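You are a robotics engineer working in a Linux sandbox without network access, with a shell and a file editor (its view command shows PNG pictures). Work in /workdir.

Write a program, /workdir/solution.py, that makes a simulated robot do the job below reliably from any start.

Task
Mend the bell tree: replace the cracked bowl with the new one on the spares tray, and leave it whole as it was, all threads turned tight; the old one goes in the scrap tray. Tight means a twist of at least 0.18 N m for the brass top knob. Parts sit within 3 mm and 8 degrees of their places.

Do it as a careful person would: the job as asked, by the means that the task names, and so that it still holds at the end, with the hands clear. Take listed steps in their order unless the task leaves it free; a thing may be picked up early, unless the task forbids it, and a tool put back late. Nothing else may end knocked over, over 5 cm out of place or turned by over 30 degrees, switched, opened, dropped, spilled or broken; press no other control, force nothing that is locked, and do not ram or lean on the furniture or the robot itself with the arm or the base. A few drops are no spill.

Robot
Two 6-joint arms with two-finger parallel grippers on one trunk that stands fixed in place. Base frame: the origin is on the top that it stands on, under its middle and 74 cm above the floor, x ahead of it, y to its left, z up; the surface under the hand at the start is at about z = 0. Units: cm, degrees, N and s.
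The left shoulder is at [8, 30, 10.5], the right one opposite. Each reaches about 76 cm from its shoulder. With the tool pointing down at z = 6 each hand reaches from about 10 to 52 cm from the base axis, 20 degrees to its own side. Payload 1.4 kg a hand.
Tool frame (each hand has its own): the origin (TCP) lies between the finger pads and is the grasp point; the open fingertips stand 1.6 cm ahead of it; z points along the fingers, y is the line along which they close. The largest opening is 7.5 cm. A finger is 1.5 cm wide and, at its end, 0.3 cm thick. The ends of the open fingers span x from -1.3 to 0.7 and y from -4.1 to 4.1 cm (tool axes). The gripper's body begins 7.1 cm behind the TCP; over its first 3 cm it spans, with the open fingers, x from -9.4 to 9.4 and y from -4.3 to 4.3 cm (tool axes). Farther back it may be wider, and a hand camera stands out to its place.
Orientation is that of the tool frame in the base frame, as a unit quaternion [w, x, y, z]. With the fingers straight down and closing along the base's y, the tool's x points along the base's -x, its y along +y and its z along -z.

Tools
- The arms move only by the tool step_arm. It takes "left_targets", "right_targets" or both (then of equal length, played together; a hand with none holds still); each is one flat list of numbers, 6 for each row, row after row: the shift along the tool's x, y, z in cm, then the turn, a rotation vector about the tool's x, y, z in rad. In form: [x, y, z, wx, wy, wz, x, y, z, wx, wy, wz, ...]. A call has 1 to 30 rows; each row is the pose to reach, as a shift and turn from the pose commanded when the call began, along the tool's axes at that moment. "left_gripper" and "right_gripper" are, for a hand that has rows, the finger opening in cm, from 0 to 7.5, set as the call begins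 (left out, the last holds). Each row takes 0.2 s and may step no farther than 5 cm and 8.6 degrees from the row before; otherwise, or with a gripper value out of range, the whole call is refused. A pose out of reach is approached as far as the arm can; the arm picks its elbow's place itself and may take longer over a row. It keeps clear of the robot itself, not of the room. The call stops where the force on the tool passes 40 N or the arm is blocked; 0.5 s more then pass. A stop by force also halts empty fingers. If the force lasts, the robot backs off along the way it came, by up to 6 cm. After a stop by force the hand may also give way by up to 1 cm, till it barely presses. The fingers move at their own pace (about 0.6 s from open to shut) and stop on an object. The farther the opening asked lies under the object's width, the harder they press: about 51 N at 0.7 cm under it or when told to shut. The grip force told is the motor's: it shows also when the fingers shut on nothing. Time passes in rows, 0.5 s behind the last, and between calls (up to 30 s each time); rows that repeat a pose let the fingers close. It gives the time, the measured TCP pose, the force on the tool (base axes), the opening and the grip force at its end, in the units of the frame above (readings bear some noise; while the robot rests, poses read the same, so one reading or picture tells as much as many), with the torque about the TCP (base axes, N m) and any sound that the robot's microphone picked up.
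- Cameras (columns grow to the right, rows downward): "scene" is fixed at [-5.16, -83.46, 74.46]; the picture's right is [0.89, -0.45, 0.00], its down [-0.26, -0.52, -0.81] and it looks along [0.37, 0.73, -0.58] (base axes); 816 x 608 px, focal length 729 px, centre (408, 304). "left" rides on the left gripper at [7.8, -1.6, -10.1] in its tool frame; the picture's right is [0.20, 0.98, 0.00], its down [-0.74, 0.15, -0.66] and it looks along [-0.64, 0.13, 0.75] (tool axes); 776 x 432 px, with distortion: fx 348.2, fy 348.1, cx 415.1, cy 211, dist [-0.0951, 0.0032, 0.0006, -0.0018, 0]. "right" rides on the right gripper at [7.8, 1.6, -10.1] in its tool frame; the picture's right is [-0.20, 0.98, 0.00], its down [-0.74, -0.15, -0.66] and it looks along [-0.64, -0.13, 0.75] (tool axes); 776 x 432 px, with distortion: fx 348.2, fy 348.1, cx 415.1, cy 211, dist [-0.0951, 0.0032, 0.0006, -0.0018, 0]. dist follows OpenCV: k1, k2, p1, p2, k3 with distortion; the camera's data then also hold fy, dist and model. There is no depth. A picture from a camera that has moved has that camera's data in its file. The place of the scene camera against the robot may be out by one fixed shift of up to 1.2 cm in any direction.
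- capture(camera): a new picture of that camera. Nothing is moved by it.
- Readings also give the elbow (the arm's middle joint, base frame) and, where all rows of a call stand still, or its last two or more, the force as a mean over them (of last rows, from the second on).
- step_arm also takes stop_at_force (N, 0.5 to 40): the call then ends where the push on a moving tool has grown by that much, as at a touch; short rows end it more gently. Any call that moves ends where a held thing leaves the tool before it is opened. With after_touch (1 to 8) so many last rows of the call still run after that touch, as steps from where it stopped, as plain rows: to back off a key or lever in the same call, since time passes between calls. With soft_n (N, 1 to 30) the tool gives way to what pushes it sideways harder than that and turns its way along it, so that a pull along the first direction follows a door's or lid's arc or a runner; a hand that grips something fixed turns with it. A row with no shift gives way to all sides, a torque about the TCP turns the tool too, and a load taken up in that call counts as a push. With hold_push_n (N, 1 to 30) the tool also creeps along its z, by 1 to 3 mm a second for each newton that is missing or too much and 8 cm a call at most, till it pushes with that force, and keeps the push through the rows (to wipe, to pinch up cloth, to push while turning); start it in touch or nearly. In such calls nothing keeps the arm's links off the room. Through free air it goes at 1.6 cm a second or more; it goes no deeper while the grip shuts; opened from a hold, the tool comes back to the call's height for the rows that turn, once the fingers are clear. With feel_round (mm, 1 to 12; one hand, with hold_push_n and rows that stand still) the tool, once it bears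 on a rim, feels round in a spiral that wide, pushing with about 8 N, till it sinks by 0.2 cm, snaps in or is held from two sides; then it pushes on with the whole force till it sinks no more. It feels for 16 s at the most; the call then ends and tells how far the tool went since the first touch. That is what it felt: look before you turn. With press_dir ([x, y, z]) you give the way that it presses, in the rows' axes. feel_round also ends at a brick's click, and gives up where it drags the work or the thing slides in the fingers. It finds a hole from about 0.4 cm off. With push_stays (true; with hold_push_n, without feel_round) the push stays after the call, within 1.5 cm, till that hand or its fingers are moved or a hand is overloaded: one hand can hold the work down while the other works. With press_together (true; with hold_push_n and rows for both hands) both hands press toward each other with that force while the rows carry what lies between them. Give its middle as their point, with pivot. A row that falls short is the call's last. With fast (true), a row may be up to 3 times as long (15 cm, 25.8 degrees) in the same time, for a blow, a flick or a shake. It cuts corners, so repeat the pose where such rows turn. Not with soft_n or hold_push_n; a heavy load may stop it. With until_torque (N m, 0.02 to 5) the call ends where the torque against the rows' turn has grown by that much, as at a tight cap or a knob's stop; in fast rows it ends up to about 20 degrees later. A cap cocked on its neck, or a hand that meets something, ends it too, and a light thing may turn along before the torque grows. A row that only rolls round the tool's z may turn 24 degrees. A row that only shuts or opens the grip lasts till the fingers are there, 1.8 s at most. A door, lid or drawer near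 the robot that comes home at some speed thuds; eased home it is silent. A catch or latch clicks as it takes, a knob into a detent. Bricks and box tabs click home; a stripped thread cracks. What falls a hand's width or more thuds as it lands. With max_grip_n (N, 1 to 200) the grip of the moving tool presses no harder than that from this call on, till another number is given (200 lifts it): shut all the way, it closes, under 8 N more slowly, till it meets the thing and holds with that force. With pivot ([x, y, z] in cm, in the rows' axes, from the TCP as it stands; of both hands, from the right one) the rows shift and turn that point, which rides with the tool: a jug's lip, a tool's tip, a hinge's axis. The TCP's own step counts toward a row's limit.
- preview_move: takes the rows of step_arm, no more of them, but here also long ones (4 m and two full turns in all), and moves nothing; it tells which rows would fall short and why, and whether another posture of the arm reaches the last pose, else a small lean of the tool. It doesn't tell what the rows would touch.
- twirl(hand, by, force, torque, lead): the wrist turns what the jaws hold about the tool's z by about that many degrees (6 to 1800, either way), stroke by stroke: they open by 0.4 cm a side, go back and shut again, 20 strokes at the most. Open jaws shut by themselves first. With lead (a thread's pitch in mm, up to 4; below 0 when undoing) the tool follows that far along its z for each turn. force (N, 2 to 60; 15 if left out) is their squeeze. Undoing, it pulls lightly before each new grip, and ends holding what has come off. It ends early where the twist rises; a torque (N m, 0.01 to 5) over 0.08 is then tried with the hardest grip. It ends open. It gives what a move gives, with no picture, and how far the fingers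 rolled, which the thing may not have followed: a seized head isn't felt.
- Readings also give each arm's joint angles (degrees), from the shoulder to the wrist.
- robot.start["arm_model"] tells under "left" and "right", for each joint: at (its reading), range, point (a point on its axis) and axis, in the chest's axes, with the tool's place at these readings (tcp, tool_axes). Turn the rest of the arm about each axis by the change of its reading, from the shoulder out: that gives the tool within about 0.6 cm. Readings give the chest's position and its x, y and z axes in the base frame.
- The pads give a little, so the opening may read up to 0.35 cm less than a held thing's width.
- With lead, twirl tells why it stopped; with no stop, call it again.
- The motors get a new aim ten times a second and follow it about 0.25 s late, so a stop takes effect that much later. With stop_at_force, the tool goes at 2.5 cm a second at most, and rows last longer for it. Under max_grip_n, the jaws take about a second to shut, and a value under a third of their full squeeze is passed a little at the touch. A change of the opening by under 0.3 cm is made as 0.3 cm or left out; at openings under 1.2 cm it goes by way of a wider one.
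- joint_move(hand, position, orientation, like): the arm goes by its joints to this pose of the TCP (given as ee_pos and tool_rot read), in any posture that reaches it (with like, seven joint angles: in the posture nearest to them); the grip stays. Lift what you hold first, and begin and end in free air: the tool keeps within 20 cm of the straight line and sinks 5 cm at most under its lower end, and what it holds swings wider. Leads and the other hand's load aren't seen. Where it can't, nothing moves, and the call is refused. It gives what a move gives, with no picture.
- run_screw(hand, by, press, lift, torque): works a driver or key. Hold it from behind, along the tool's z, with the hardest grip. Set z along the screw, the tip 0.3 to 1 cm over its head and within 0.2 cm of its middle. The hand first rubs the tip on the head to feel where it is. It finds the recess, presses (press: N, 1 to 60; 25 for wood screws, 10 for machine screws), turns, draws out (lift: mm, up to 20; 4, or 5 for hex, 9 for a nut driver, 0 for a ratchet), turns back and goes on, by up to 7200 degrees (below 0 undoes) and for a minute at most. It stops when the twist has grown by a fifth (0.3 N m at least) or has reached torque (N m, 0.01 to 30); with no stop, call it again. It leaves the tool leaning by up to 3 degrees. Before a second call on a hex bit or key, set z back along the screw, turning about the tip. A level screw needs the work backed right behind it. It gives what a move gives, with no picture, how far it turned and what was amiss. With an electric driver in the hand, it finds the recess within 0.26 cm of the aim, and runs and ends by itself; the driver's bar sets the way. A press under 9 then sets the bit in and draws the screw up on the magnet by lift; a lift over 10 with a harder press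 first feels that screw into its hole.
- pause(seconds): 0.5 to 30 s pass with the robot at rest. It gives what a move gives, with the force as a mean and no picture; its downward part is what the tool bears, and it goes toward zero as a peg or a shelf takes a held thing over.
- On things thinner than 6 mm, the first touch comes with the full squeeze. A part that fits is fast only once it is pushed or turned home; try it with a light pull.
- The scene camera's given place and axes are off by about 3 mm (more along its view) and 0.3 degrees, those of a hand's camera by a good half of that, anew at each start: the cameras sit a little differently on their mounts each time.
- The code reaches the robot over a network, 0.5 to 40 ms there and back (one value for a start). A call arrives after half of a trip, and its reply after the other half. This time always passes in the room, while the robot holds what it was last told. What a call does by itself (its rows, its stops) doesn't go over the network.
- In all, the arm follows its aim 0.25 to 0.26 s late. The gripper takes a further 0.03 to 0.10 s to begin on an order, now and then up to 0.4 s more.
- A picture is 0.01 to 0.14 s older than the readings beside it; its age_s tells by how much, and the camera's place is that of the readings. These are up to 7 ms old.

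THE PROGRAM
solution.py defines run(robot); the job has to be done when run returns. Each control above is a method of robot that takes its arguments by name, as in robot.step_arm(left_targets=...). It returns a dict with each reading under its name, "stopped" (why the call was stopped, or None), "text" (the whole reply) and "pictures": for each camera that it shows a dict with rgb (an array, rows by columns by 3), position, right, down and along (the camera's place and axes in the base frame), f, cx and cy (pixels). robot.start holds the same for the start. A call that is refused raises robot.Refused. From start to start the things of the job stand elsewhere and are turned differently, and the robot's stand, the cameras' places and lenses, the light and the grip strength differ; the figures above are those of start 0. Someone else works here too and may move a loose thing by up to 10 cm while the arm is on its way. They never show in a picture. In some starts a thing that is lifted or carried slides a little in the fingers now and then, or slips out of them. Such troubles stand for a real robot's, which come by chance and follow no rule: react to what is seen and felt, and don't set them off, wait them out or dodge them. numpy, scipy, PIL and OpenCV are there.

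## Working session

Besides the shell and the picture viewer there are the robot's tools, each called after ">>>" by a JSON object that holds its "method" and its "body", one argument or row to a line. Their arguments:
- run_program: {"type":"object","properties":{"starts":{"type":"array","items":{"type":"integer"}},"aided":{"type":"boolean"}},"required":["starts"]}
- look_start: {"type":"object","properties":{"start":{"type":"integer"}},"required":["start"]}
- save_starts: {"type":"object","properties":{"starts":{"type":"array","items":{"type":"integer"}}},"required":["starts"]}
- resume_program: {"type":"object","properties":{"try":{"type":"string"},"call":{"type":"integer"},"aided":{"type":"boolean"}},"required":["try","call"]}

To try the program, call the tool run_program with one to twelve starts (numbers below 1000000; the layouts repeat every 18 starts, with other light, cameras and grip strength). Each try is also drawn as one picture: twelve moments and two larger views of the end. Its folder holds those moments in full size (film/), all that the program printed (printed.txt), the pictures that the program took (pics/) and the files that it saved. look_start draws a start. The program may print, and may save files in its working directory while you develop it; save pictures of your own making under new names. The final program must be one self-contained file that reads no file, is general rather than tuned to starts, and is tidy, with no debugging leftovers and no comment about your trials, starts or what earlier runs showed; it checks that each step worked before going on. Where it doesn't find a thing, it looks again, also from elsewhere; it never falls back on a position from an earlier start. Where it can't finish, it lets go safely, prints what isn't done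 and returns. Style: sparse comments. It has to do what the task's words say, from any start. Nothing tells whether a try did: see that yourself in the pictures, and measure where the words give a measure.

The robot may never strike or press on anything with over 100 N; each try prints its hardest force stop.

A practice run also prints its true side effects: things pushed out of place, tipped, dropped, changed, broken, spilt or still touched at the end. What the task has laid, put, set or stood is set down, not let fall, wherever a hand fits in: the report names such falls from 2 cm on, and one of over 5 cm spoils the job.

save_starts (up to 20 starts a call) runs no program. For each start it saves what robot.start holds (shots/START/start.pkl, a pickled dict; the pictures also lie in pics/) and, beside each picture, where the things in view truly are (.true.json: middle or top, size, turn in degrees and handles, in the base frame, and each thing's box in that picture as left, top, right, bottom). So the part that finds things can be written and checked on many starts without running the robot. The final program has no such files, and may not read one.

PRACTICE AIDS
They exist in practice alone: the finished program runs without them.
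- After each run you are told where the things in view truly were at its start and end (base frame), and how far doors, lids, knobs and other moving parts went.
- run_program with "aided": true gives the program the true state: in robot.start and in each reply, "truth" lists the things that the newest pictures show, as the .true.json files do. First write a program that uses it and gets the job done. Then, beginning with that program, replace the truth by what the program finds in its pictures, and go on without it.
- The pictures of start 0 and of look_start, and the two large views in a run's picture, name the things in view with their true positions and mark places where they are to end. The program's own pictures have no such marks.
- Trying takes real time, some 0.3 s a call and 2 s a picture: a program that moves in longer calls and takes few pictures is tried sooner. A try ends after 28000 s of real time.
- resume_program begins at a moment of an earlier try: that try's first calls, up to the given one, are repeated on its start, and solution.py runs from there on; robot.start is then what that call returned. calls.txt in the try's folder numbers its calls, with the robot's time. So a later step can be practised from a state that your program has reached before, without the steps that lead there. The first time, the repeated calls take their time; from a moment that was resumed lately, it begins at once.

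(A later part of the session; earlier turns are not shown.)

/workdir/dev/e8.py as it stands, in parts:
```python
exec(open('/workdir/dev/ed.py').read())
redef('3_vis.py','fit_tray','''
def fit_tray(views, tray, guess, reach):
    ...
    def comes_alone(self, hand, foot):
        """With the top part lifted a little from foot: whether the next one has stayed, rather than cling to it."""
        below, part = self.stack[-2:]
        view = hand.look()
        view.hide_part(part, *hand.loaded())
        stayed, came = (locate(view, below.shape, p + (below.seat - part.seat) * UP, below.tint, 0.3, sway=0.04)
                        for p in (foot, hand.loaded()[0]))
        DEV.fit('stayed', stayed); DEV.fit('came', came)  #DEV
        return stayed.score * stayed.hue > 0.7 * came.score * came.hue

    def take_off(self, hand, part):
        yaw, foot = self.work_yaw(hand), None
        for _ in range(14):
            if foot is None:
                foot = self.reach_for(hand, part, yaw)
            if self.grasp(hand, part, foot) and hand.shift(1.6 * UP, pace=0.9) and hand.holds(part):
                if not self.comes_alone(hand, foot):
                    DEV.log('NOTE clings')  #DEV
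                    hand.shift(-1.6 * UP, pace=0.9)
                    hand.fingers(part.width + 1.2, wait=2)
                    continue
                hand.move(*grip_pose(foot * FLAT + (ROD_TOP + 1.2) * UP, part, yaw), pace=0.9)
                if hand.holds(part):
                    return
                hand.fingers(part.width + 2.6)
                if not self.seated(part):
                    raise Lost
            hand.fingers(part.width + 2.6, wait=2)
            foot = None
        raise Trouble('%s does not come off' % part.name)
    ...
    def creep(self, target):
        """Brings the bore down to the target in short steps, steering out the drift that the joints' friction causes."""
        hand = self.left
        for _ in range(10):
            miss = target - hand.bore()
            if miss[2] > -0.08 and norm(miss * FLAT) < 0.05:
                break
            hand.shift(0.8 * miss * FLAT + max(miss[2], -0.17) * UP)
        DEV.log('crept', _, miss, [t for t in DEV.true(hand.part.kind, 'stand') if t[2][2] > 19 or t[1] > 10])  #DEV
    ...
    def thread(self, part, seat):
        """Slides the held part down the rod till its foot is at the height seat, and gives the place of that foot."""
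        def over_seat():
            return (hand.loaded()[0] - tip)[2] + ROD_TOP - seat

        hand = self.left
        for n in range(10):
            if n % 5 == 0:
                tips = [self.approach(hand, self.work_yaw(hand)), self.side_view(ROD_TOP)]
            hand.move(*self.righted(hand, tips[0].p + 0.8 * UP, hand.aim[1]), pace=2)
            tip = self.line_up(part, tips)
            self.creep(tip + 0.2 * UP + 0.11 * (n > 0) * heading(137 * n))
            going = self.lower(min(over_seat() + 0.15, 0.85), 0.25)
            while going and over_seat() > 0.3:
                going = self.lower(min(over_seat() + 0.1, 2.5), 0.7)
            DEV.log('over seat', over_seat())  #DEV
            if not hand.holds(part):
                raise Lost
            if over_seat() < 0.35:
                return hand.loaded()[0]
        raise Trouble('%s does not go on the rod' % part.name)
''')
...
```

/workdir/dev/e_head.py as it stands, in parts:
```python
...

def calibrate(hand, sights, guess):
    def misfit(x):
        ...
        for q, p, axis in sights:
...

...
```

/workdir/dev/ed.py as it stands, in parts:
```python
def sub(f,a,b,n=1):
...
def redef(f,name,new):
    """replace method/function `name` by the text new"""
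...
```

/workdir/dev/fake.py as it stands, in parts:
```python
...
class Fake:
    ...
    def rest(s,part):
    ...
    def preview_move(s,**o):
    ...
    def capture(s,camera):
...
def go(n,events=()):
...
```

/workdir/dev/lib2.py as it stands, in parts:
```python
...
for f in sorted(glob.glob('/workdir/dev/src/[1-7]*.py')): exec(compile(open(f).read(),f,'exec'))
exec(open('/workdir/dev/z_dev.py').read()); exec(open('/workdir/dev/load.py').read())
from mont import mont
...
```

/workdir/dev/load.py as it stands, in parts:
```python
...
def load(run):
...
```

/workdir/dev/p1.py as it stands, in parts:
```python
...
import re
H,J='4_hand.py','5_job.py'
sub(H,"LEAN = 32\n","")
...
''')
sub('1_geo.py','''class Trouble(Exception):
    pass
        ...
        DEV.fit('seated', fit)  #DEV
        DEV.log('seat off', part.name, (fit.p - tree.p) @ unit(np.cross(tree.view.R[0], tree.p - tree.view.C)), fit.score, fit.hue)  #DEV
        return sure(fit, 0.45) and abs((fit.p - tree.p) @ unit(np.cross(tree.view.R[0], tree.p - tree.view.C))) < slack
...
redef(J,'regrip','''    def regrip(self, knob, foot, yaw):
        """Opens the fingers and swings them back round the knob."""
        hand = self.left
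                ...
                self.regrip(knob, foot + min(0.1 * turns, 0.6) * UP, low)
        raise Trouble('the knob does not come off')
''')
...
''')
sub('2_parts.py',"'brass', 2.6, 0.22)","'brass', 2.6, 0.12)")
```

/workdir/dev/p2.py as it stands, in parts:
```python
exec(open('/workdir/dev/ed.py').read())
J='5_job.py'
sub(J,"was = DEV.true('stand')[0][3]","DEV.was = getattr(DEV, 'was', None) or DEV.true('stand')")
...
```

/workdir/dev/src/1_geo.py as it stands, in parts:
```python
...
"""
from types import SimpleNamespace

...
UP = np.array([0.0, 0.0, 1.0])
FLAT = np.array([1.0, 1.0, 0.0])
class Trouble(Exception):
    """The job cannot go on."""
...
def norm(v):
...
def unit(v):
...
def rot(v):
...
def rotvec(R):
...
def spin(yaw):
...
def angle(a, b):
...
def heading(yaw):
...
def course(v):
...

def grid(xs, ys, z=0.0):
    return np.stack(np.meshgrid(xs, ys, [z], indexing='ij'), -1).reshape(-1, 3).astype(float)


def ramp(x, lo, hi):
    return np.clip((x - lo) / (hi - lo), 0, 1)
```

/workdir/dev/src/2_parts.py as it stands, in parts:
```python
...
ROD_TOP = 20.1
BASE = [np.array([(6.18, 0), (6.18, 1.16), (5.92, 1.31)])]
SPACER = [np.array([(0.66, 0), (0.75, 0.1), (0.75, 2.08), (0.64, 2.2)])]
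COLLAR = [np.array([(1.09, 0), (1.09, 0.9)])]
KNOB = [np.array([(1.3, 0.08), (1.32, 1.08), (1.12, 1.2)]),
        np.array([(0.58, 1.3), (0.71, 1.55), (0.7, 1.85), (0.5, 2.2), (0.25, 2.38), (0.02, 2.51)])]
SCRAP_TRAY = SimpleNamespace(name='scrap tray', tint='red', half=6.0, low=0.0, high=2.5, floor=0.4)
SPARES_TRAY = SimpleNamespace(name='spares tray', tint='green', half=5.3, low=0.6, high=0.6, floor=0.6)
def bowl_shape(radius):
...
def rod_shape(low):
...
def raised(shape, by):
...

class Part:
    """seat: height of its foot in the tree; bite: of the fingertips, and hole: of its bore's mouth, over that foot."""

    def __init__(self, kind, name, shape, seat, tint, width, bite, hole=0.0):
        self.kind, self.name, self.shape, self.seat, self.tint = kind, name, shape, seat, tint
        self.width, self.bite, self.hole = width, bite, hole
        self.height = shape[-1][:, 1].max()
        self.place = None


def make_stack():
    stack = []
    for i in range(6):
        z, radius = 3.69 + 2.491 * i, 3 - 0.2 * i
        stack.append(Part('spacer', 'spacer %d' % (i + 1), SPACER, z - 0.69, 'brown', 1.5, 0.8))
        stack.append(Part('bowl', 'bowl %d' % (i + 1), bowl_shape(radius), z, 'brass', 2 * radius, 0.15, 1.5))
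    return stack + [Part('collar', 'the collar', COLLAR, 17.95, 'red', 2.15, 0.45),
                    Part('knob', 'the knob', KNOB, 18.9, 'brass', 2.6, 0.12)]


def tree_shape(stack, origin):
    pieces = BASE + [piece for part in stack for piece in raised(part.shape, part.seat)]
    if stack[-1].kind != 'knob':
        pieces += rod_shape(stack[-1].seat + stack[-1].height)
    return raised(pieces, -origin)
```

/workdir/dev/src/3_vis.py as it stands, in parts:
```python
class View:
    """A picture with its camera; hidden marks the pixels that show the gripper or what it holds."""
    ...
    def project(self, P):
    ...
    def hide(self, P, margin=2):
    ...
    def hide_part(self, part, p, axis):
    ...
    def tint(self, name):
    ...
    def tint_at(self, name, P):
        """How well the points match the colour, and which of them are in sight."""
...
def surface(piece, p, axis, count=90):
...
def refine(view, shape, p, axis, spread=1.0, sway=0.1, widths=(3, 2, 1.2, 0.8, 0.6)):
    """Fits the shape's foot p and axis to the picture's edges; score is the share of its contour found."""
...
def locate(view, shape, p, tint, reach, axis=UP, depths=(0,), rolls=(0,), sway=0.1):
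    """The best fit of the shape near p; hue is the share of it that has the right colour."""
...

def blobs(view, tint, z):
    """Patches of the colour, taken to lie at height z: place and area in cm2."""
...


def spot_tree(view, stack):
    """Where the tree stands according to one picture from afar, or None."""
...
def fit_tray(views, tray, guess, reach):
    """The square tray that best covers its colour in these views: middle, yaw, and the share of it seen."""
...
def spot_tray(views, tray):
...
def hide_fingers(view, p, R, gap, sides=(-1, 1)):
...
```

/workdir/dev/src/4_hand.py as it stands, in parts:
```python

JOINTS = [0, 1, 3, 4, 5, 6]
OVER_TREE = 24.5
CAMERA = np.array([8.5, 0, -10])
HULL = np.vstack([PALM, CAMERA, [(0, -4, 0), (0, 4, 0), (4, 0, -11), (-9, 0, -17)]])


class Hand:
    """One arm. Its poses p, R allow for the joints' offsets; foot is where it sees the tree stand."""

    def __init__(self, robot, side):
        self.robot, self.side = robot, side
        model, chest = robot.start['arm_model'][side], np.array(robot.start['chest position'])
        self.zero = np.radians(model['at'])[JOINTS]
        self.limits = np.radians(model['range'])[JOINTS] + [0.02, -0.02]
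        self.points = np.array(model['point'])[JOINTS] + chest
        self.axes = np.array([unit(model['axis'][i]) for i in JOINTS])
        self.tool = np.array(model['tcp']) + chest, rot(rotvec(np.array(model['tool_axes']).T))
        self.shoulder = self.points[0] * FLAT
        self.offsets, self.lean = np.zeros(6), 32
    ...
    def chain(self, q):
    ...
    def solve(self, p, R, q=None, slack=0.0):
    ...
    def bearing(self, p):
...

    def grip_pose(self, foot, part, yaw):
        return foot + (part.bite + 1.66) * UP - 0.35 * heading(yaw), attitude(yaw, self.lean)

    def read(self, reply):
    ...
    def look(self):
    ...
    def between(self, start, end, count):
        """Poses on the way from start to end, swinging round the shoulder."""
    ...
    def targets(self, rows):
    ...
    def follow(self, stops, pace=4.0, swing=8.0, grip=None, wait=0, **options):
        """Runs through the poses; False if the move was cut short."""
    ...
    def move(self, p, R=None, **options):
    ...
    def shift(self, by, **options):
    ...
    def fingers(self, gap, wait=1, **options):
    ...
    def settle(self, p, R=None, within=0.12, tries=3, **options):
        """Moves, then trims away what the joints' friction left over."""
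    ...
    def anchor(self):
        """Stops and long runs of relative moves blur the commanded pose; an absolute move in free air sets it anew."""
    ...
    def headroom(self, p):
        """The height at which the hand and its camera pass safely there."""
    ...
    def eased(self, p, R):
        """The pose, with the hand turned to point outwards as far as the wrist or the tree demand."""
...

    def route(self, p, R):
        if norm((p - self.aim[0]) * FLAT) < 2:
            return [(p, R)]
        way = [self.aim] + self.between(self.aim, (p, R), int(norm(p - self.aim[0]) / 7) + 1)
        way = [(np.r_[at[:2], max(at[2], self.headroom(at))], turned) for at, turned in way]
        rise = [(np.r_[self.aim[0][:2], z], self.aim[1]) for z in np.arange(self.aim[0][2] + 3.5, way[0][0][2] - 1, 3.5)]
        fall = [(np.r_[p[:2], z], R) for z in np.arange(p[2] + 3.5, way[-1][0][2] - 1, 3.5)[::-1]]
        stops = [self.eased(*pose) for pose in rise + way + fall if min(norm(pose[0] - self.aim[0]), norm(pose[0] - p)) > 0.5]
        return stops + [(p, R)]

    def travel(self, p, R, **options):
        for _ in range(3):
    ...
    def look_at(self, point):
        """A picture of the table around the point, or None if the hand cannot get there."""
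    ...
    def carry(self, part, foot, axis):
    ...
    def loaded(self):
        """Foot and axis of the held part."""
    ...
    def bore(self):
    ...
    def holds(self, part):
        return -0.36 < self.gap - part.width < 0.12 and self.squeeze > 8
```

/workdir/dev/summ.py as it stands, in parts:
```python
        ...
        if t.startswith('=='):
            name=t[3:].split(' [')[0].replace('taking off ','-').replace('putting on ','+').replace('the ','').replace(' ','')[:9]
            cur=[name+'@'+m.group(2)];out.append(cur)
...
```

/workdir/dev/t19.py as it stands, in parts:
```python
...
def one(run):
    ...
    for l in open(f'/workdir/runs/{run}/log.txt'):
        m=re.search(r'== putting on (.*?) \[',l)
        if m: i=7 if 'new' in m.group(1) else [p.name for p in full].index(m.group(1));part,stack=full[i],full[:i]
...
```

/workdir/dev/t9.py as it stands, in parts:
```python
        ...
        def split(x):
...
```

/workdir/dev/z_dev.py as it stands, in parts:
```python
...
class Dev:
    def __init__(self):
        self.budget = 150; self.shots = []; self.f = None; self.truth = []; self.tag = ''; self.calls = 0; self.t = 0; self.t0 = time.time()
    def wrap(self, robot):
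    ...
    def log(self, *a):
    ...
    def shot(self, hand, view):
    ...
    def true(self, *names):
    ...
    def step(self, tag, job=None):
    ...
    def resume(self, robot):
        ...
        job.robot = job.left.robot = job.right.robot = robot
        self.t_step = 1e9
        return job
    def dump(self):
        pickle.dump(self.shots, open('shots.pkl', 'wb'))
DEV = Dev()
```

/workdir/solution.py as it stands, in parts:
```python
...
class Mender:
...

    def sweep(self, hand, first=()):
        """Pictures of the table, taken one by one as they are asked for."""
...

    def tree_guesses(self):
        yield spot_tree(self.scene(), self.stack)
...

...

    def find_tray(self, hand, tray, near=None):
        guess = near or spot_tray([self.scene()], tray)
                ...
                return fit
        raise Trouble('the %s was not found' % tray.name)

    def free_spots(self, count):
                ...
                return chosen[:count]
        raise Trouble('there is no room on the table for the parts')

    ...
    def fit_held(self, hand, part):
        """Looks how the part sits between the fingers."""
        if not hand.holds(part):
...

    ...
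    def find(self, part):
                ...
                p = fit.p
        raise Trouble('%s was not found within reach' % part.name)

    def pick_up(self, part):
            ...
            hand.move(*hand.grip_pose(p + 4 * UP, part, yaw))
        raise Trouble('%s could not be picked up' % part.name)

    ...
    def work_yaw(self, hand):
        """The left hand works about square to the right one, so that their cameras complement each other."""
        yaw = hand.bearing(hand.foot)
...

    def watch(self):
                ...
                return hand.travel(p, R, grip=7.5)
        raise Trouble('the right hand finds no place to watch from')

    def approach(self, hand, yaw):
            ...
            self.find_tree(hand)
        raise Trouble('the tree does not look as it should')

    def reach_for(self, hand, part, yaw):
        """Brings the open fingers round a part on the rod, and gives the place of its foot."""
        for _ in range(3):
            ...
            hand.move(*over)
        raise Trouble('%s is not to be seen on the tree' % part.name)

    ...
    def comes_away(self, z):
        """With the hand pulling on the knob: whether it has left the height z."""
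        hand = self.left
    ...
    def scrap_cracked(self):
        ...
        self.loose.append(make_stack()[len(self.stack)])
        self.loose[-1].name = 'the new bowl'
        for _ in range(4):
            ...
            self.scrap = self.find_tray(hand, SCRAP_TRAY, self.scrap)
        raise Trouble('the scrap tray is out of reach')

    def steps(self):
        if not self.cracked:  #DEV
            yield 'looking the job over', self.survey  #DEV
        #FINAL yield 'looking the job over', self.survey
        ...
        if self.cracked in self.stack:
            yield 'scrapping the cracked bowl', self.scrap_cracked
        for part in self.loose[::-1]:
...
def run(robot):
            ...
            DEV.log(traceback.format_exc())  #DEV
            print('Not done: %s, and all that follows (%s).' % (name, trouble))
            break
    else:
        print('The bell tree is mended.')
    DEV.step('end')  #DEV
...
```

```bash
cd /workdir/dev; cp -r src src_bak_013; cat > p3.py <<'EOF'
exec(open('/workdir/dev/ed.py').read())
G,P,V,H,J='1_geo.py','2_parts.py','3_vis.py','4_hand.py','5_job.py'
sub(G,"from types import SimpleNamespace","from contextlib import suppress\nfrom types import SimpleNamespace")
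sub(G,"def grid(",'''def ahead(R):
    return np.cross(R[:, 1], UP)


def grid(''')
sub(G,"def ramp(",'''def disc(radius, step):
    cells = grid(*[np.arange(-radius, radius + 0.01, step)] * 2)
    return cells[np.linalg.norm(cells, axis=1) <= radius]


def apart(P, Q):
    return np.linalg.norm((P - Q) * FLAT, axis=-1)


def ramp(''')
s=open('src/'+P).read()
s=s[:s.index('class Part:')]+'''class Part:
    """seat: height of its foot in the whole tree, level: on the rod at present; place: where it lies when off the rod.

    bite: height of the fingertips, and hole: of its bore's mouth, over its foot; tilts: how it can lie after a fall.
    """

    def __init__(self, kind, name, shape, seat, tint, width, bite, hole=0.0, tilts=(90,)):
        self.kind, self.name, self.shape, self.seat, self.tint = kind, name, shape, seat, tint
        self.width, self.bite, self.hole, self.tilts = width, bite, hole, tilts
        self.height = shape[-1][:, 1].max()
        self.level, self.place, self.fell = seat, None, False

    def under(self, axis):
        """From its foot to the floor below the middle of its widest piece, when it lies with that axis."""
        radius, z = np.vstack(self.shape).T
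        return self.shape[0][-1, 1] / 2 * axis * FLAT + (z * axis[2] - radius * norm(axis * FLAT)).min() * UP


def make_stack():
    stack = []
    for i in range(6):
        z, radius = 3.69 + 2.491 * i, 3 - 0.2 * i
        stack.append(Part('spacer', 'spacer %d' % (i + 1), SPACER, z - 0.69, 'brown', 1.5, 0.8))
        stack.append(Part('bowl', 'bowl %d' % (i + 1), bowl_shape(radius), z, 'brass', 2 * radius, 0.15, 1.5, (180,)))
    return stack + [Part('collar', 'the collar', COLLAR, 17.95, 'red', 2.15, 0.45),
                    Part('knob', 'the knob', KNOB, 18.9, 'brass', 2.6, 0.12, tilts=(90, 126))]


def tree_shape(stack, origin):
    pieces = BASE + [piece for part in stack for piece in raised(part.shape, part.level)]
    top = stack[-1].level + stack[-1].height
    return raised(pieces + rod_shape(top) * int(top < ROD_TOP - 0.3), -origin)
'''
open('src/'+P,'w').write(s)
sub(V,'def blobs(','''def overlap(view, part, fit):
    """How well the fitted part covers the patch of its colour."""
    mask = np.zeros((view.h, view.w), np.uint8)
    for piece in part.shape:
        cv2.fillConvexPoly(mask, cv2.convexHull(np.rint(view.project(surface(piece, fit.p, fit.axis, 24))).astype(np.int32)), 1)
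    around = (cv2.dilate(mask, np.ones((25, 25))) > 0) & (view.hidden == 0)
    inside, colour = mask[around], view.tint(part.tint)[around]
    return np.minimum(inside, colour).sum() / (np.maximum(inside, colour).sum() + 1)


def fit_fallen(views, part, p):
    """The fit in the last view of that way of lying which agrees best with all views."""
    tries = []
    for tilt in (0,) + part.tilts:
        for yaw in range(0, 360, 20 if tilt % 180 else 360):
            axis = rot(np.radians(tilt) * heading(yaw)) @ UP
            tries.append([locate(view, part.shape, p - part.under(axis), part.tint, 2.5, axis, sway=0.03) for view in views])
    return max(tries, key=lambda fits: sum(f.score + overlap(view, part, f) for view, f in zip(views, fits)))[-1]


def blobs(''')
s=open('src/'+H).read()
s=s[s.index('class Hand:'):]
open('src/'+H,'w').write('''
JOINTS = [0, 1, 3, 4, 5, 6]
LEAN = 32
OVER_TREE = 24.5
CAMERA = np.array([8.5, 0, -10])
HULL = np.vstack([grid([-9, -4.8, -0.6], np.linspace(-6.8, 6.8, 5), -7), grid([-9, 0, 4], [-4, 0, 4], -17),
                  grid([9.5], [-3, 3], -10), grid([0], [-4, 4])])


def grip_pose(foot, part, R):
    return foot + (part.bite + 1.66) * UP - 0.66 * R[:, 2] * FLAT, R


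def ground_clearance(p, R):
    return (p + HULL @ R.T)[:, 2].min() - 0.6


'''+s)
redef(H,'grip_pose','')
redef(H,'clear','''    def room(self, p, R):
        """How far the gripper stays from the tree's axis, counted up to a safe distance."""
        if self.foot is None or p[2] > ROD_TOP + 3:
            return 7.0
        P = p + HULL @ R.T
        return apart(P[P[:, 2] < OVER_TREE], self.foot).min(initial=7.0)
''')
redef(H,'eased','''    def eased(self, p, R, room=7.0):
        """The pose, with the hand turned to point outwards as far as the wrist or the tree demand."""
        turn = rotvec(attitude(self.bearing(p), 42) @ R.T)
        for k in np.linspace(0, 1, 9):
            A = rot(k * turn) @ R
            if self.room(p, A) > room - 0.01 and self.solve(p + 1.5 * UP, A) is not None:
                break
        return p, A
''')
redef(H,'route','''    def route(self, p, R):
        def shaft(at, turned, top):
            return [self.eased(np.r_[at[:2], z], turned, self.room(at, turned)) for z in np.arange(at[2] + 3.5, top - 1, 3.5)]

        if apart(p, self.aim[0]) < 2 and norm(rotvec(R @ self.aim[1].T)) < 0.3:
            return [(p, R)]
        way = [self.aim] + self.between(self.aim, (p, R), int(norm(p - self.aim[0]) / 7) + 1)
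        way = [self.eased(np.r_[at[:2], max(at[2], self.headroom(at))], turned) for at, turned in way]
        stops = shaft(*self.aim, way[0][0][2]) + way + shaft(p, R, way[-1][0][2])[::-1]
        return [pose for pose in stops if min(norm(pose[0] - self.aim[0]), norm(pose[0] - p)) > 0.5] + [(p, R)]
''')
redef(H,'fits','''    def rest(self):
        p = self.shoulder + [27, 0, 18]
        if norm(self.aim[0] - p) > 1:
            self.travel(p, attitude(0, 20), grip=7.5)

    def fits(self, p, R, room=7.0):
        """Whether the arm can take the pose, clear of the tree, the table and the robot."""
        if (p[2] < ROD_TOP and self.room(p, R) < room) or ground_clearance(p, R) < -0.01:
            return False
        q = self.solve(p, R)
        if q is None or self.solve(p + UP, R, q) is None or (p[2] < 16 and apart(p + R @ CAMERA, self.shoulder) < 12):
            return False
        forearm = np.linspace(*self.chain(q + self.offsets)[2][[2, 4]], 12)
        if np.any((forearm[:, 2] < OVER_TREE + 1) & (apart(forearm, self.foot) < 7)):
            return False
        way = [self.solve(*pose) for pose in self.route(p, R)[:-1]] + [q]
        rows = [self.chain(q)[:2] for q in way if q is not None]
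        return 'short' not in self.robot.preview_move(**self.targets(rows[-30:]))['text']
''')
redef(H,'look_at','''    def look_at(self, point, turns=(0, 35, -35, 70, -70)):
        """A picture of the table around the point, or None if the hand cannot get there."""
        for turn in turns:
            for lean in (0, 9, 18, 27):
                R = attitude(self.bearing(point) + turn, lean)
                p = point * FLAT + 15 * UP - (3.5 + lean / 3) * ahead(R)
                if self.fits(p, R):
                    self.travel(p, R)
                    return self.look()
        return None
''')
sub(H,"        return -0.36 < self.gap - part.width < 0.12 and self.squeeze > 8","        return -0.36 < self.gap - part.width < 0.12 and self.squeeze > 8")
s=open('src/'+J).read()
head=s[:s.index('    def sweep(')]
mid=s[s.index('    def tree_guesses('):s.index('    def find_tray(')]
open('/tmp/mid.py','w').write(mid)
EOF
python3 p3.py; grep -n "def read" -B6 src/4_hand.py
cat > src/5_job.py <<'EOF'
GRIP = 30
TIGHT = 0.18
LOOKOUTS = [(20, 0), (27, 35), (27, 70), (20, -45), (34, -5), (36, 45), (33, -40), (36, -70), (20, 100)]


def sure(fit, score=0.5, hue=0.25):
    return fit.score > score and fit.hue > hue


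def bare(view, spot):
    colour, seen = view.tint_at('table', spot + disc(3, 0.5))
    return seen.mean() > 0.5 and (colour[seen] > 0.5).mean() > 0.9


def off_middle(tray, P):
    return np.abs((P - tray.p) @ spin(tray.yaw))[..., :2].max(-1)


class Mender:
    def __init__(self, robot):
        self.robot = robot
        self.left, self.right = Hand(robot, 'left'), Hand(robot, 'right')
        self.stack = make_stack()
        self.parts, self.spots = list(self.stack), []
        self.spares = self.scrap = self.cracked = None
        self.shine = np.zeros(6)

    def other(self, hand):
        return self.right if hand is self.left else self.left

    def neighbours(self, part):
        return [other for other in self.parts if other is not part and other.place is not None]

    # Finding things

    def scene(self):
        view = View(self.robot.capture(camera='scene')['pictures']['scene'])
        DEV.shot(None, view)  #DEV
        return view

    def sweep(self, hand, first=()):
        """Pictures of the table, taken one by one as they are asked for."""
        side = np.sign(hand.shoulder[1])
        return filter(None, map(hand.look_at, list(first) + [hand.shoulder + r * heading(side * yaw) for r, yaw in LOOKOUTS]))

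    def tree_guesses(self):
        yield spot_tree(self.scene(), self.stack)
        for hand in (self.left, self.right):
            yaw = -55 * np.sign(hand.shoulder[1])
            hand.foot = None
            hand.travel(hand.shoulder + 17 * heading(yaw) + (OVER_TREE + 2) * UP, attitude(yaw, 40))
            yield spot_tree(hand.look(), self.stack)
        yield spot_tree(self.scene(), self.stack)

    def fit_tree(self, hand, height, reach):
        view = hand.look()
        if hand.part:
            view.hide_part(hand.part, *hand.loaded())
        wide = dict(depths=np.arange(-reach, reach + 0.1), rolls=(-0.06, 0, 0.06)) if reach > 1.5 else dict(sway=0.02)
        fit = locate(view, tree_shape(self.stack, height), hand.foot + height * UP, 'tree', reach, **wide)
        fit.view = view
        DEV.fit('tree', fit)  #DEV
        return fit if sure(fit, 0.55, 0.15) and angle(fit.axis, UP) < 12 else None

    def face_tree(self, hand, R, z):
        places = [hand.foot + z * UP - back * ahead(R) for back in (6, 4, 2, 0)]
        hand.travel(next((p for p in places if hand.fits(p, R)), places[-1]), R)

    def find_tree(self, hand):
        for guess in self.tree_guesses():
            if guess is not None:
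                hand.foot = guess
                self.face_tree(hand, attitude(hand.bearing(guess), 36), OVER_TREE + 1.5)
                fit = self.fit_tree(hand, 15, 4)
                if fit:
                    self.left.foot = self.right.foot = fit.p * FLAT
                    return
        raise Trouble('the bell tree was not found')

EOF
python3 - <<'EOF'
m=open('/tmp/mid.py').read()
open('/workdir/dev/src/5_job.py','a').write(m[m.index('    def calibrate('):])
EOF
cat >> src/5_job.py <<'EOF'
    def find_tray(self, hand, tray, near=None):
        guess = near or spot_tray([self.scene()], tray)
        for view in self.sweep(hand, [guess.p] if guess else []):
            views = [view]
            fit = spot_tray(views, tray)
            if fit and fit.score < 0.55:
                views += filter(None, [hand.look_at(fit.p)])
                fit = spot_tray(views, tray)
            if fit:
                DEV.log(tray.name, fit)  #DEV
                return fit, views[-1]
        raise Trouble('the %s was not found' % tray.name)

    def free_spots(self, count):
        """Places on the bare table, well apart, for the left hand; of the nearest ones, the farthest comes first."""
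        hand = self.left
        spots = np.array([hand.shoulder + r * heading(yaw) for r in (26.5, 34.5, 42.5) for yaw in range(-10, 91, 3)])
        spots = spots[apart(spots, hand.foot) > 18]
        spots = spots[np.argsort(apart(spots, hand.foot) + apart(spots, hand.shoulder))]
        cells = spots[:, None] + disc(7, 1)
        table = np.zeros(cells.shape[:2])
        for n, view in enumerate(self.sweep(hand)):
            table = np.maximum(table, view.tint_at('table', cells)[0])
            chosen = []
            for spot in spots[(table > 0.5).mean(1) > 0.97 - 0.03 * max(n - 4, 0)]:
                if all(norm(spot - other) > 7.9 for other in chosen):
                    chosen.append(spot)
            if len(chosen) >= count and n >= 2:
                DEV.log('spots', *chosen)  #DEV
                return chosen[count - 1::-1] + chosen[count:]
        raise Trouble('there is no room on the table for the parts')

    def shared_spots(self, part):
        """Places on the bare table that both hands reach."""
        view, foot = self.scene(), (self.left.foot + self.right.foot) / 2
        for spot in sorted((foot + r * heading(yaw) for r in (12, 15, 18) for yaw in range(-120, 121, 15)), key=lambda p: abs(p[1])):
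            if bare(view, spot) and all(self.stance(hand, part, spot) is not None for hand in (self.left, self.right)):
                yield spot

    def floor(self, hand, p):
        if apart(p, hand.foot) < BASE[0][-1, 0]:
            return p * FLAT + BASE[0][-1, 1] * UP
        trays = ((self.spares, SPARES_TRAY), (self.scrap, SCRAP_TRAY))
        return p * FLAT + sum(kind.floor for tray, kind in trays if off_middle(tray, p) < kind.half) * UP

    def leads(self, hand, part):
        """Places where the part may lie, the likeliest first, each with the hand that is to look there."""
        near, size = part.place, part.width * max(part.width, part.height)
        if not part.fell:
            yield hand, near
        for ring in ([0], 11 * np.array([heading(yaw) for yaw in range(0, 360, 60)])):
            for seeker in (hand, self.other(hand)):
                if apart(near, seeker.shoulder) > 50 and seeker is not hand:
                    continue
                self.other(seeker).rest()
                known = [other.place for other in self.neighbours(part)]
                for view in filter(None, map(seeker.look_at, [near + by for by in ring])):
                    view.hide(np.vstack([surface(piece, seeker.foot, UP, 8) for piece in tree_shape(self.stack, 0)[1:]])[::3], 8)
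                    found = [p * FLAT for p, area in blobs(view, part.tint, part.height / 2) if 0.2 < area / size < 1.8]
                    for p in sorted(found, key=lambda p: apart(p, near)):
                        if apart(p, near) < 24 and all(apart(p, k) > 2.5 for k in known):
                            known.append(p)
                            DEV.log('NOTE lead', seeker.side, p)  #DEV
                            yield seeker, p

    # Taking and laying

    def stance(self, hand, part, p, axis=UP):
        """An attitude in which the hand fits in and meets nothing beside the part; a fallen one is met foot first."""
        def cost(R):
            tips = p + grid([-0.7, 0.7], [-part.width / 2 - 0.8, part.width / 2 + 0.8]) @ spin(course(ahead(R))).T
            room = [apart(tips, other.place).min() - other.width / 2 - 1.5 for other in self.neighbours(part)]
            for tray in (self.spares, self.scrap):
                rim = off_middle(tray, tips)
                room.append(4.8 - rim.max() if off_middle(tray, p) < 5.3 else np.abs(rim - 5.8).min() - 1)
            return angle(ahead(R), p * FLAT - hand.shoulder) / 90 + angle(R[:, 2], -axis) / 20 - 3 * np.minimum(room, 0).sum()

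        yaws = hand.bearing(p) + np.arange(-105, 106, 15) if abs(axis[2]) > 0.9 else course(axis) + np.array([0, 180])
        leans = (LEAN, 41, 50) if axis[2] > 0.9 else (48, 40, LEAN, 0, -20, -38)
        options = sorted((attitude(yaw, lean) for yaw in yaws for lean in leans), key=cost)
        for room in (7.0, 4.0):
            for at, R in (grip_pose(p, part, R) for R in options):
                if hand.fits(at, R, room) and hand.fits(at - 1.5 * ahead(R) + 2.5 * UP, R, room):
                    return R
        return None

    def fit_lying(self, hand, part, p, reach, axis=UP):
        fit = locate(hand.look(), part.shape, p - part.under(axis), part.tint, reach, axis,
                     np.arange(-int(reach), reach + 0.1), sway=0.02)
        fit.place = fit.p + part.under(axis)
        DEV.fit(part.name, fit)  #DEV
        return fit if sure(fit, 0.5, 0.4) and abs(fit.place[2] - p[2]) < 1.3 else None

    def hover(self, hand, part, p, axis):
        R = self.stance(hand, part, p, axis)
        if R is not None:
            hand.travel(*grip_pose(p + 3.5 * UP - 1.5 * ahead(R), part, R), grip=7.5)
        return R is not None

    def how_it_lies(self, hand, part, p):
        """The axis of a fallen part, from a look from aside and one from close by."""
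        views = [hand.look_at(p, (55, -55, 30, -30, 0)), self.hover(hand, part, p, UP) and hand.look()]
        if not any(views):
            return UP
        axis = fit_fallen([view for view in views if view], part, p).axis
        DEV.log('NOTE lies', axis, DEV.true(part.kind))  #DEV
        if axis[2] > 0.9:
            return UP
        return -axis if part.kind in ('spacer', 'collar') and axis @ (p - hand.shoulder) > 0 else axis

    def find(self, hand, part):
        """Brings an open hand over the part, and gives that hand and the part's axis."""
        for seeker, p in self.leads(hand, part):
            p = self.floor(seeker, p)
            axis = self.how_it_lies(seeker, part, p) if part.fell else UP
            for _ in range(3):
                fit = self.hover(seeker, part, p, axis) and self.fit_lying(seeker, part, p, 3, axis)
                if not fit:
                    break
                if apart(fit.place, p) < 1.2:
                    part.place = fit.place
                    return seeker, axis
                p = self.floor(seeker, fit.place)
        if part.fell:
            raise Trouble('%s was not found within reach' % part.name)
        part.fell = True
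        return self.find(hand, part)

    def grasp(self, hand, part, foot, axis=UP):
        hand.fingers(0, wait=3, max_grip_n=GRIP)
        hand.carry(part, foot - hand.R[:, 1] * (hand.R[:, 1] @ (foot - hand.p)), axis)
        return hand.holds(part)

    def lift(self, hand, part, axis):
        """Takes up the part that the hand hovers over; tells whether it came."""
        p, R = part.place, hand.aim[1]
        hand.follow([grip_pose(p + 3 * UP, part, R), grip_pose(p + 0.6 * UP, part, R)], pace=1.5,
                    grip=part.width + (1.0 if self.floor(hand, p)[2] else 1.8))
        fit = self.fit_lying(hand, part, p, 0.9, axis)
        if fit:
            hand.settle(*grip_pose(fit.place + (0.2 - part.bite) * (axis[2] < 0.9) * UP, part, R), tries=2)
            if self.grasp(hand, part, fit.p, axis) and hand.shift(3.5 * UP, pace=1.5) and hand.holds(part):
                return True
            part.fell = True
            hand.fingers(part.width + 1.8, wait=2)
        hand.move(*grip_pose(p + 4 * UP, part, R))
        return False

    def pick_up(self, hand, part):
        for _ in range(9):
            seeker, axis = self.find(hand, part)
            if self.lift(seeker, part, axis):
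                if seeker is hand and (axis[2] > 0.9 or part is self.cracked):
                    part.place, part.fell = None, False
                    return
                with suppress(Lost):
                    self.lay_out(seeker, part, seeker is not hand)
                self.other(hand).rest()
        raise Trouble('%s could not be picked up' % part.name)

    def fit_held(self, hand, part):
        """Looks how the part sits between the fingers."""
        if not hand.holds(part):
            raise Lost
        view = hand.look()
        p, axis = hand.loaded()
        fit = locate(view, part.shape, p, part.tint, 0.7, axis, sway=0.06)
        if not sure(fit, 0.68):
            fits = [locate(view, part.shape, p, part.tint, 1.5, rot(tip * hand.R[:, 1]) @ axis, (-1, 0, 1))
                    for tip in (-0.5, -0.25, 0, 0.25, 0.5)]
            fit = max([fit] + fits, key=lambda f: f.score - angle(f.axis, axis) / 300)
        DEV.fit('held', fit)  #DEV
        if sure(fit):
            hand.carry(part, fit.p, fit.axis)
        view.hide_part(part, *hand.loaded())
        return view

    def landing(self, hand, part, spot, yaws):
        """The pose in which the held part comes closest to standing on the spot, or None."""
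        def cost(pose):
            tilt = angle(pose[1] @ hand.load[1], UP) * (part is not self.cracked)
            return max(tilt - topple, 0) / 3 + tilt / 10 + pose[2] + angle(ahead(pose[1]), heading(yaws[0])) / 200 \
                + abs(angle(pose[1][:, 2], -UP) - LEAN) / 100

        topple, poses = np.degrees(np.arctan(part.width / part.height)) - 8, []
        for R in (attitude(yaw, lean) for yaw in yaws for lean in range(-68, 50, 4)):
            p = spot - part.under(R @ hand.load[1]) - R @ hand.load[0]
            short = max(-ground_clearance(p, R), 0)
            poses.append((p + short * UP, R, short))
        return next(((p, R, short) for p, R, short in sorted(poses, key=cost)[:40]
                     if hand.fits(p + 3 * UP, R, 5) and hand.fits(p, R, 5)), None)

    def set_down(self, hand, part, spot, yaws):
        landing = self.landing(hand, part, spot, yaws)
        if not landing:
            return False
        p, R, short = landing
        DEV.log('landing', p, course(ahead(R)), angle(R[:, 2], -UP), short, angle(R @ hand.load[1], UP))  #DEV
        if norm(rotvec(R @ hand.aim[1].T)) > 0.3:
            hand.travel(p + 4 * UP, R)
        hand.follow([(p + UP, R), (p + 0.4 * UP, R), (p, R)], pace=1.5)
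        for _ in range(0 if short else 4):
            if hand.p[2] - hand.aim[0][2] < 0.3:
                hand.shift(-0.3 * UP)
        foot, axis = hand.loaded()
        part.place, part.fell = (foot + part.under(axis)) * FLAT + spot * UP, short > 0.5 or angle(axis, UP) > 20
        if not hand.holds(part):
            raise Lost
        hand.move(hand.p, grip=part.width + 1.4, wait=3)
        hand.shift(3.5 * UP, pace=1.5)
        part.fell = part.fell or not self.fit_lying(hand, part, part.place, 1.5)
        return True

    def lay_out(self, hand, part, shared=False):
        taken = [other.place for other in self.neighbours(part)]
        for spot in self.shared_spots(part) if shared or hand is self.right else self.spots:
            R = self.stance(hand, part, spot) if all(apart(spot, p) > 6 for p in taken) else None
            if R is not None:
                part.place = spot
                hand.travel(*grip_pose(spot + 4 * UP, part, R))
                yaws = np.r_[course(ahead(R)), hand.bearing(spot) + np.array([85, -85])]
                if bare(self.fit_held(hand, part), spot) and self.set_down(hand, part, spot, yaws):
                    return
        raise Trouble('there is no room to lay %s down' % part.name)

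    def discard(self, hand, part):
        for _ in range(4):
            spot = self.scrap.p + SCRAP_TRAY.floor * UP
            R = self.stance(hand, part, spot)
            if R is None:
                break
            hand.travel(*grip_pose(spot + 4 * UP - 1.5 * ahead(R), part, R))
            fit = fit_tray([self.fit_held(hand, part)], SCRAP_TRAY, self.scrap.p, 1)
            DEV.log('scrap', fit)  #DEV
            if fit.score > 0.25 and apart(fit.p, self.scrap.p) < 1.5 and self.set_down(hand, part, spot, [course(ahead(R))]):
                self.scrap, view = self.find_tray(hand, SCRAP_TRAY, self.scrap)
                fit = fit_fallen([view], part, part.place)
                DEV.fit('scrapped', fit); DEV.log('in tray', off_middle(self.scrap, fit.p))  #DEV
                if not sure(fit, 0.45, 0.1) or off_middle(self.scrap, fit.p) > 4.5:
                    raise Lost
                return
            self.scrap = self.find_tray(hand, SCRAP_TRAY, self.scrap)[0]
        raise Trouble('the scrap tray is out of reach')

    # At the tree

    def work_attitude(self, hand):
        """The left hand works about square to the right one, so that their cameras complement each other."""
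        yaw = hand.bearing(hand.foot)
        if hand is self.left:
            yaw = np.clip(self.right.bearing(hand.foot) - 115, yaw, yaw + 15)
        options = [attitude(yaw, lean) for lean in range(LEAN, 50, 2)]
        return next((R for R in options if hand.solve(hand.foot + 25 * UP, R) is not None), options[-1])

    def watch(self):
        hand = self.right
        for turn in (0, -30, -55):
            for back, lean in ((15, 45), (13, 40), (12, 32)):
                R = attitude(hand.bearing(hand.foot) + turn, lean)
                p = hand.foot + 18 * UP - back * ahead(R)
                if norm(p - hand.aim[0]) < 1:
                    return
                if hand.fits(p, R):
                    return hand.travel(p, R, grip=7.5)
        raise Trouble('the right hand finds no place to watch from')

    def sight_tree(self, hand, height, go):
        """Takes up a viewpoint by calling go, and gives the tree's fit; seeks it anew if it is not where it was."""
        for _ in range(4):
            go()
            fit = self.fit_tree(hand, height, 1.2) or self.fit_tree(hand, height, 4)
            if not fit:
                self.find_tree(hand)
            elif apart(fit.p, hand.foot) > 0.8:
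                hand.foot = fit.p * FLAT
            else:
                return fit
        raise Trouble('the tree does not look as it should')

    def approach(self, hand):
        return self.sight_tree(hand, ROD_TOP, lambda: self.face_tree(hand, self.work_attitude(hand), OVER_TREE - 0.5))

    def side_view(self, height):
        return self.sight_tree(self.right, height, self.watch)

    def level_of(self, part):
        """The height at which the right hand sees the part on the rod, or None."""
        tree = self.side_view(part.seat)
        upward = unit(np.cross(np.cross(tree.p - tree.view.C, UP), tree.p - tree.view.C))
        fits = [locate(tree.view, part.shape, tree.p, part.tint, 0.3, tree.axis, sway=0.05)]
        if not sure(fits[0], 0.62, 0.35):
            fits += [locate(tree.view, part.shape, tree.p + rise * tree.axis, part.tint, 0.8, tree.axis, rolls=(-0.3, 0, 0.3))
                     for rise in np.arange(0.8, ROD_TOP - part.seat + 0.5)]
        fit = max(fits, key=lambda f: f.score * (0.5 + f.hue))
        DEV.fit('seated', fit)  #DEV
        DEV.log('seat off', part.name, (fit.p - tree.p) @ upward / upward[2], fit.score, fit.hue)  #DEV
        return part.seat + (fit.p - tree.p) @ upward / upward[2] if sure(fit, 0.5, 0.3) else None

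    def trace(self, hand, part):
        """Lets go of the part and looks where it has got to; tells whether that is its seat."""
        was = hand.p * FLAT
        hand.move(hand.p - hand.trim, hand.R, grip=part.width + 1.8, wait=3)
        if part in self.stack:
            self.stack.remove(part)
        level = None
        if apart(was, hand.foot) < 3:
            hand.move(hand.aim[0] * FLAT + max(hand.aim[0][2], OVER_TREE - 0.5) * UP, self.work_attitude(hand))
            level = self.level_of(part)
        if level is None:
            DEV.log('NOTE fell', part.name)  #DEV
            part.place, part.fell = was, True
            return False
        part.place, part.level = None, part.seat if level < part.seat + 0.27 else level
        self.stack.append(part)
        return part.level == part.seat

    def reach_for(self, hand, part):
        """Brings the open fingers round a part on the rod, and gives the place of its foot."""
        for _ in range(3):
            foot, R = self.approach(hand).p * FLAT, self.work_attitude(hand)
            over = grip_pose(foot + (ROD_TOP + 2) * UP, part, R)
            hand.follow([over, grip_pose(foot + (part.level + 0.3) * UP, part, R)], pace=2.5, grip=part.width + 2.6)
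            fit = self.fit_tree(hand, part.level, 1.2)
            if fit:
                hand.settle(*grip_pose(fit.p, part, R), tries=2)
                return fit.p
            hand.move(*over)
        raise Trouble('%s is not to be seen on the tree' % part.name)

    def comes_alone(self, hand, foot):
        """With the top part lifted a little from foot: whether the next one has stayed, rather than cling to it."""
        below, part = self.stack[-2:]
        view = hand.look()
        view.hide_part(part, *hand.loaded())
        stayed, came = (locate(view, below.shape, p + (below.level - part.level) * UP, below.tint, 0.3, sway=0.04)
                        for p in (foot, hand.loaded()[0]))
        DEV.fit('stayed', stayed); DEV.fit('came', came)  #DEV
        return stayed.score * stayed.hue > 0.7 * came.score * came.hue

    def take_off(self, hand, part):
        foot = self.reach_for(hand, part)
        for _ in range(25):
            if not (self.grasp(hand, part, foot) and hand.shift(1.6 * UP, pace=0.9) and hand.holds(part)):
                raise Lost
            if self.comes_alone(hand, foot):
                if not (hand.move(*grip_pose(foot * FLAT + (ROD_TOP + 1.2) * UP, part, hand.aim[1]), pace=0.9) and hand.holds(part)):
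                    raise Lost
                return
            DEV.log('NOTE clings')  #DEV
            hand.shift(-1.6 * UP, pace=0.9)
            hand.fingers(part.width + 1.2, wait=2)
        raise Trouble('%s does not come off alone' % part.name)

    def sight_rod(self, view, tip):
        """Corrects the rod's tip sideways in the picture: by the whole tree, then by the rod itself."""
        top, aside = self.stack[-1], unit(np.cross(tip.p - view.C, UP))
        fit = locate(view, tree_shape(self.stack, ROD_TOP), tip.p, 'tree', 0.6, tip.axis, sway=0.01)
        if not sure(fit, 0.5, 0.15):
            return False
        tip.p = tip.p + aside * (aside @ (fit.p - tip.p))
        rod = raised(rod_shape(max(top.level + top.height, ROD_TOP - 4)), -ROD_TOP)
        fit = refine(view, rod, tip.p, tip.axis, 0.1, 0.002, (1.4, 1, 0.7))
        if fit.score > 0.4:
            tip.p = tip.p + aside * (aside @ (fit.p - tip.p))
        return True

    def sight_hole(self, part, tips):
        """Updates the left hand's load from both cameras, each trusted across its line of sight; False without the rod in view."""
        left = self.left
        near, far = self.fit_held(left, part), self.right.look()
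        foot, axis = left.loaded()
        over = tips[1].p - tips[0].p
        hide_fingers(far, left.p + over, left.R, left.gap, [np.sign((far.C - left.p) @ left.R[:, 1])])
        fit = locate(far, part.shape, foot + over, part.tint, 0.6, axis, sway=0.06)
        far.hide_part(part, fit.p, fit.axis)
        if not any([self.sight_rod(near, tips[0]), self.sight_rod(far, tips[1])]):
            return False
        DEV.fit('far', fit)  #DEV
        sights = [(near, foot, axis, tips[0], 7)] + [(far, fit.p, fit.axis, tips[1], 50)] * int(fit.score > 0.45)
        weight, offsets, tilts = np.zeros((3, 3)), np.zeros(3), np.zeros(3)
        for view, p, a, tip, doubt in sights:
            along = unit(tip.p - view.C)
            W = np.linalg.inv(np.eye(3) + doubt ** 2 * np.outer(along, along) + 9 * np.outer(UP, UP))
            weight += W
            offsets += W @ (p + part.hole * a - tip.p)
            tilts += W @ (a - tip.axis)
        offset, axis = np.linalg.solve(weight, offsets), unit(UP + np.linalg.solve(weight, tilts) * FLAT)
        DEV.log('hole', offset, np.degrees(axis[:2]), 'each', *[p + part.hole * a - t.p for _, p, a, t, _ in sights], 'tips', tips[0].p, tips[1].p, 'TRUE', [t for t in DEV.true(part.kind, 'stand') if t[2][2] > 19 or t[1] > 10])  #DEV
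        left.carry(part, tips[0].p + offset - part.hole * axis, axis)
        return True

    def upright(self, hand):
        """The attitude near the present one that holds the load upright over the rod."""
        R = hand.aim[1]
        tilt = np.cross(R @ hand.load[1], UP)
        options = [rot(k * tilt) @ R for k in (1, 0.7, 0.4) if norm(tilt) > 0.03]
        return next((A for A in options if hand.solve(hand.foot + (ROD_TOP + 1.5) * UP - A @ hand.load[0], A) is not None), R)

    def line_up(self, part, tips):
        """Brings the part's bore just over the rod; False if the rod is not where it was."""
        hand, height = self.left, part.hole + 0.65
        R = self.upright(hand)
        hand.move(tips[0].p + 0.8 * UP - R @ hand.load[0], R, pace=2)
        for n in range(6):
            if not self.sight_hole(part, tips):
                return False
            offset = hand.bore() - tips[0].p
            if n and offset[2] < 0.95 and norm(offset * FLAT) < 0.25 and angle(hand.loaded()[1], UP) < 4:
                break
            if norm(offset * FLAT) < 0.5:
                height = 0.65
            R = self.upright(hand)
            hand.settle(tips[0].p + height * UP - R @ hand.aim[1].T @ (hand.bore() - hand.p), R, tries=1, pace=0.6)
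        return True

    def creep(self, target):
        """Brings the bore down to the target in short steps, steering out the drift that the joints' friction causes."""
        hand = self.left
        for _ in range(10):
            miss = target - hand.bore()
            if miss[2] > -0.08 and norm(miss * FLAT) < 0.05:
                break
            hand.shift(0.8 * miss * FLAT + max(miss[2], -0.17) * UP)
        DEV.log('crept', _, miss, [t for t in DEV.true(hand.part.kind, 'stand') if t[2][2] > 19 or t[1] > 10])  #DEV

    def lower(self, part, by, pace):
        """Lowers the part along the rod, stirring it if it catches; tells whether it got there."""
        hand = self.left
        goal, R = hand.aim[0] - by * UP, hand.aim[1]
        bottom = hand.p[2] - by
        hand.move(goal, pace=pace)
        for radius in (0.25, 0.5):
            if hand.p[2] - bottom > 0.35 and hand.holds(part):
                DEV.log('stir', radius, hand.p[2] - bottom)  #DEV
                hand.follow([(goal + radius * heading(a), R) for a in range(0, 450, 45)] + [(goal, R)])
        if not hand.holds(part):
            raise Lost
        return hand.p[2] - bottom < 0.35

    def thread(self, part, level):
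        """Slides the held part down the rod till its foot is at that level."""
        def to_go():
            return (hand.loaded()[0] - tips[0].p)[2] + ROD_TOP - level

        hand, in_line = self.left, False
        for n in range(15):
            if n % 3 == 0 or not in_line:
                tips = [self.approach(hand), self.side_view(ROD_TOP)]
            in_line = self.line_up(part, tips)
            if in_line:
                self.creep(tips[0].p + 0.2 * UP + min(0.08 * n, 0.16) * heading(137 * n))
                going = self.lower(part, min(to_go() + 0.15, 0.85), 0.25)
                for by in (1.2, 2.5, 2.5, 2.5, 2.5):
                    if going and to_go() > 0.3:
                        going = self.lower(part, min(to_go() + 0.1, by), 0.7)
                DEV.log('over seat', to_go())  #DEV
                if to_go() < 0.35:
                    return
        raise Trouble('%s does not go on the rod' % part.name)

    def put_on(self, hand, part):
        self.thread(part, part.seat + 0.6 * (part.kind == 'knob'))
        if part.kind == 'knob':
            self.screw_down(part)
        if not self.trace(hand, part):
            raise Lost

    # The knob

    def knob_range(self, knob, foot):
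        def fits(turn):
            return self.left.fits(*grip_pose(foot * FLAT + (knob.seat + 1.2) * UP, knob, attitude(yaw + turn, LEAN)))

        yaw = self.left.bearing(foot)
        return [yaw + next(filter(fits, side * np.arange(60, 10, -5)), side * 10) for side in (-1, 1)]

    def swing(self, knob, foot, start, end, step=13):
        return [grip_pose(foot, knob, attitude(yaw, LEAN)) for yaw in np.linspace(start, end, int(abs(end - start) / step) + 2)]

    def regrip(self, knob, foot, yaw):
        """Opens the fingers and swings them back round the knob."""
        hand = self.left
        hand.follow(self.swing(knob, foot, course(ahead(hand.aim[1])), yaw, 20), swing=24, grip=4.2)
        hand.trim = np.clip(hand.trim + 0.4 * (hand.aim[0] - hand.p), -0.6, 0.6) * UP

    def comes_away(self, z):
        """With the hand pulling on the knob: whether it has left the height z."""
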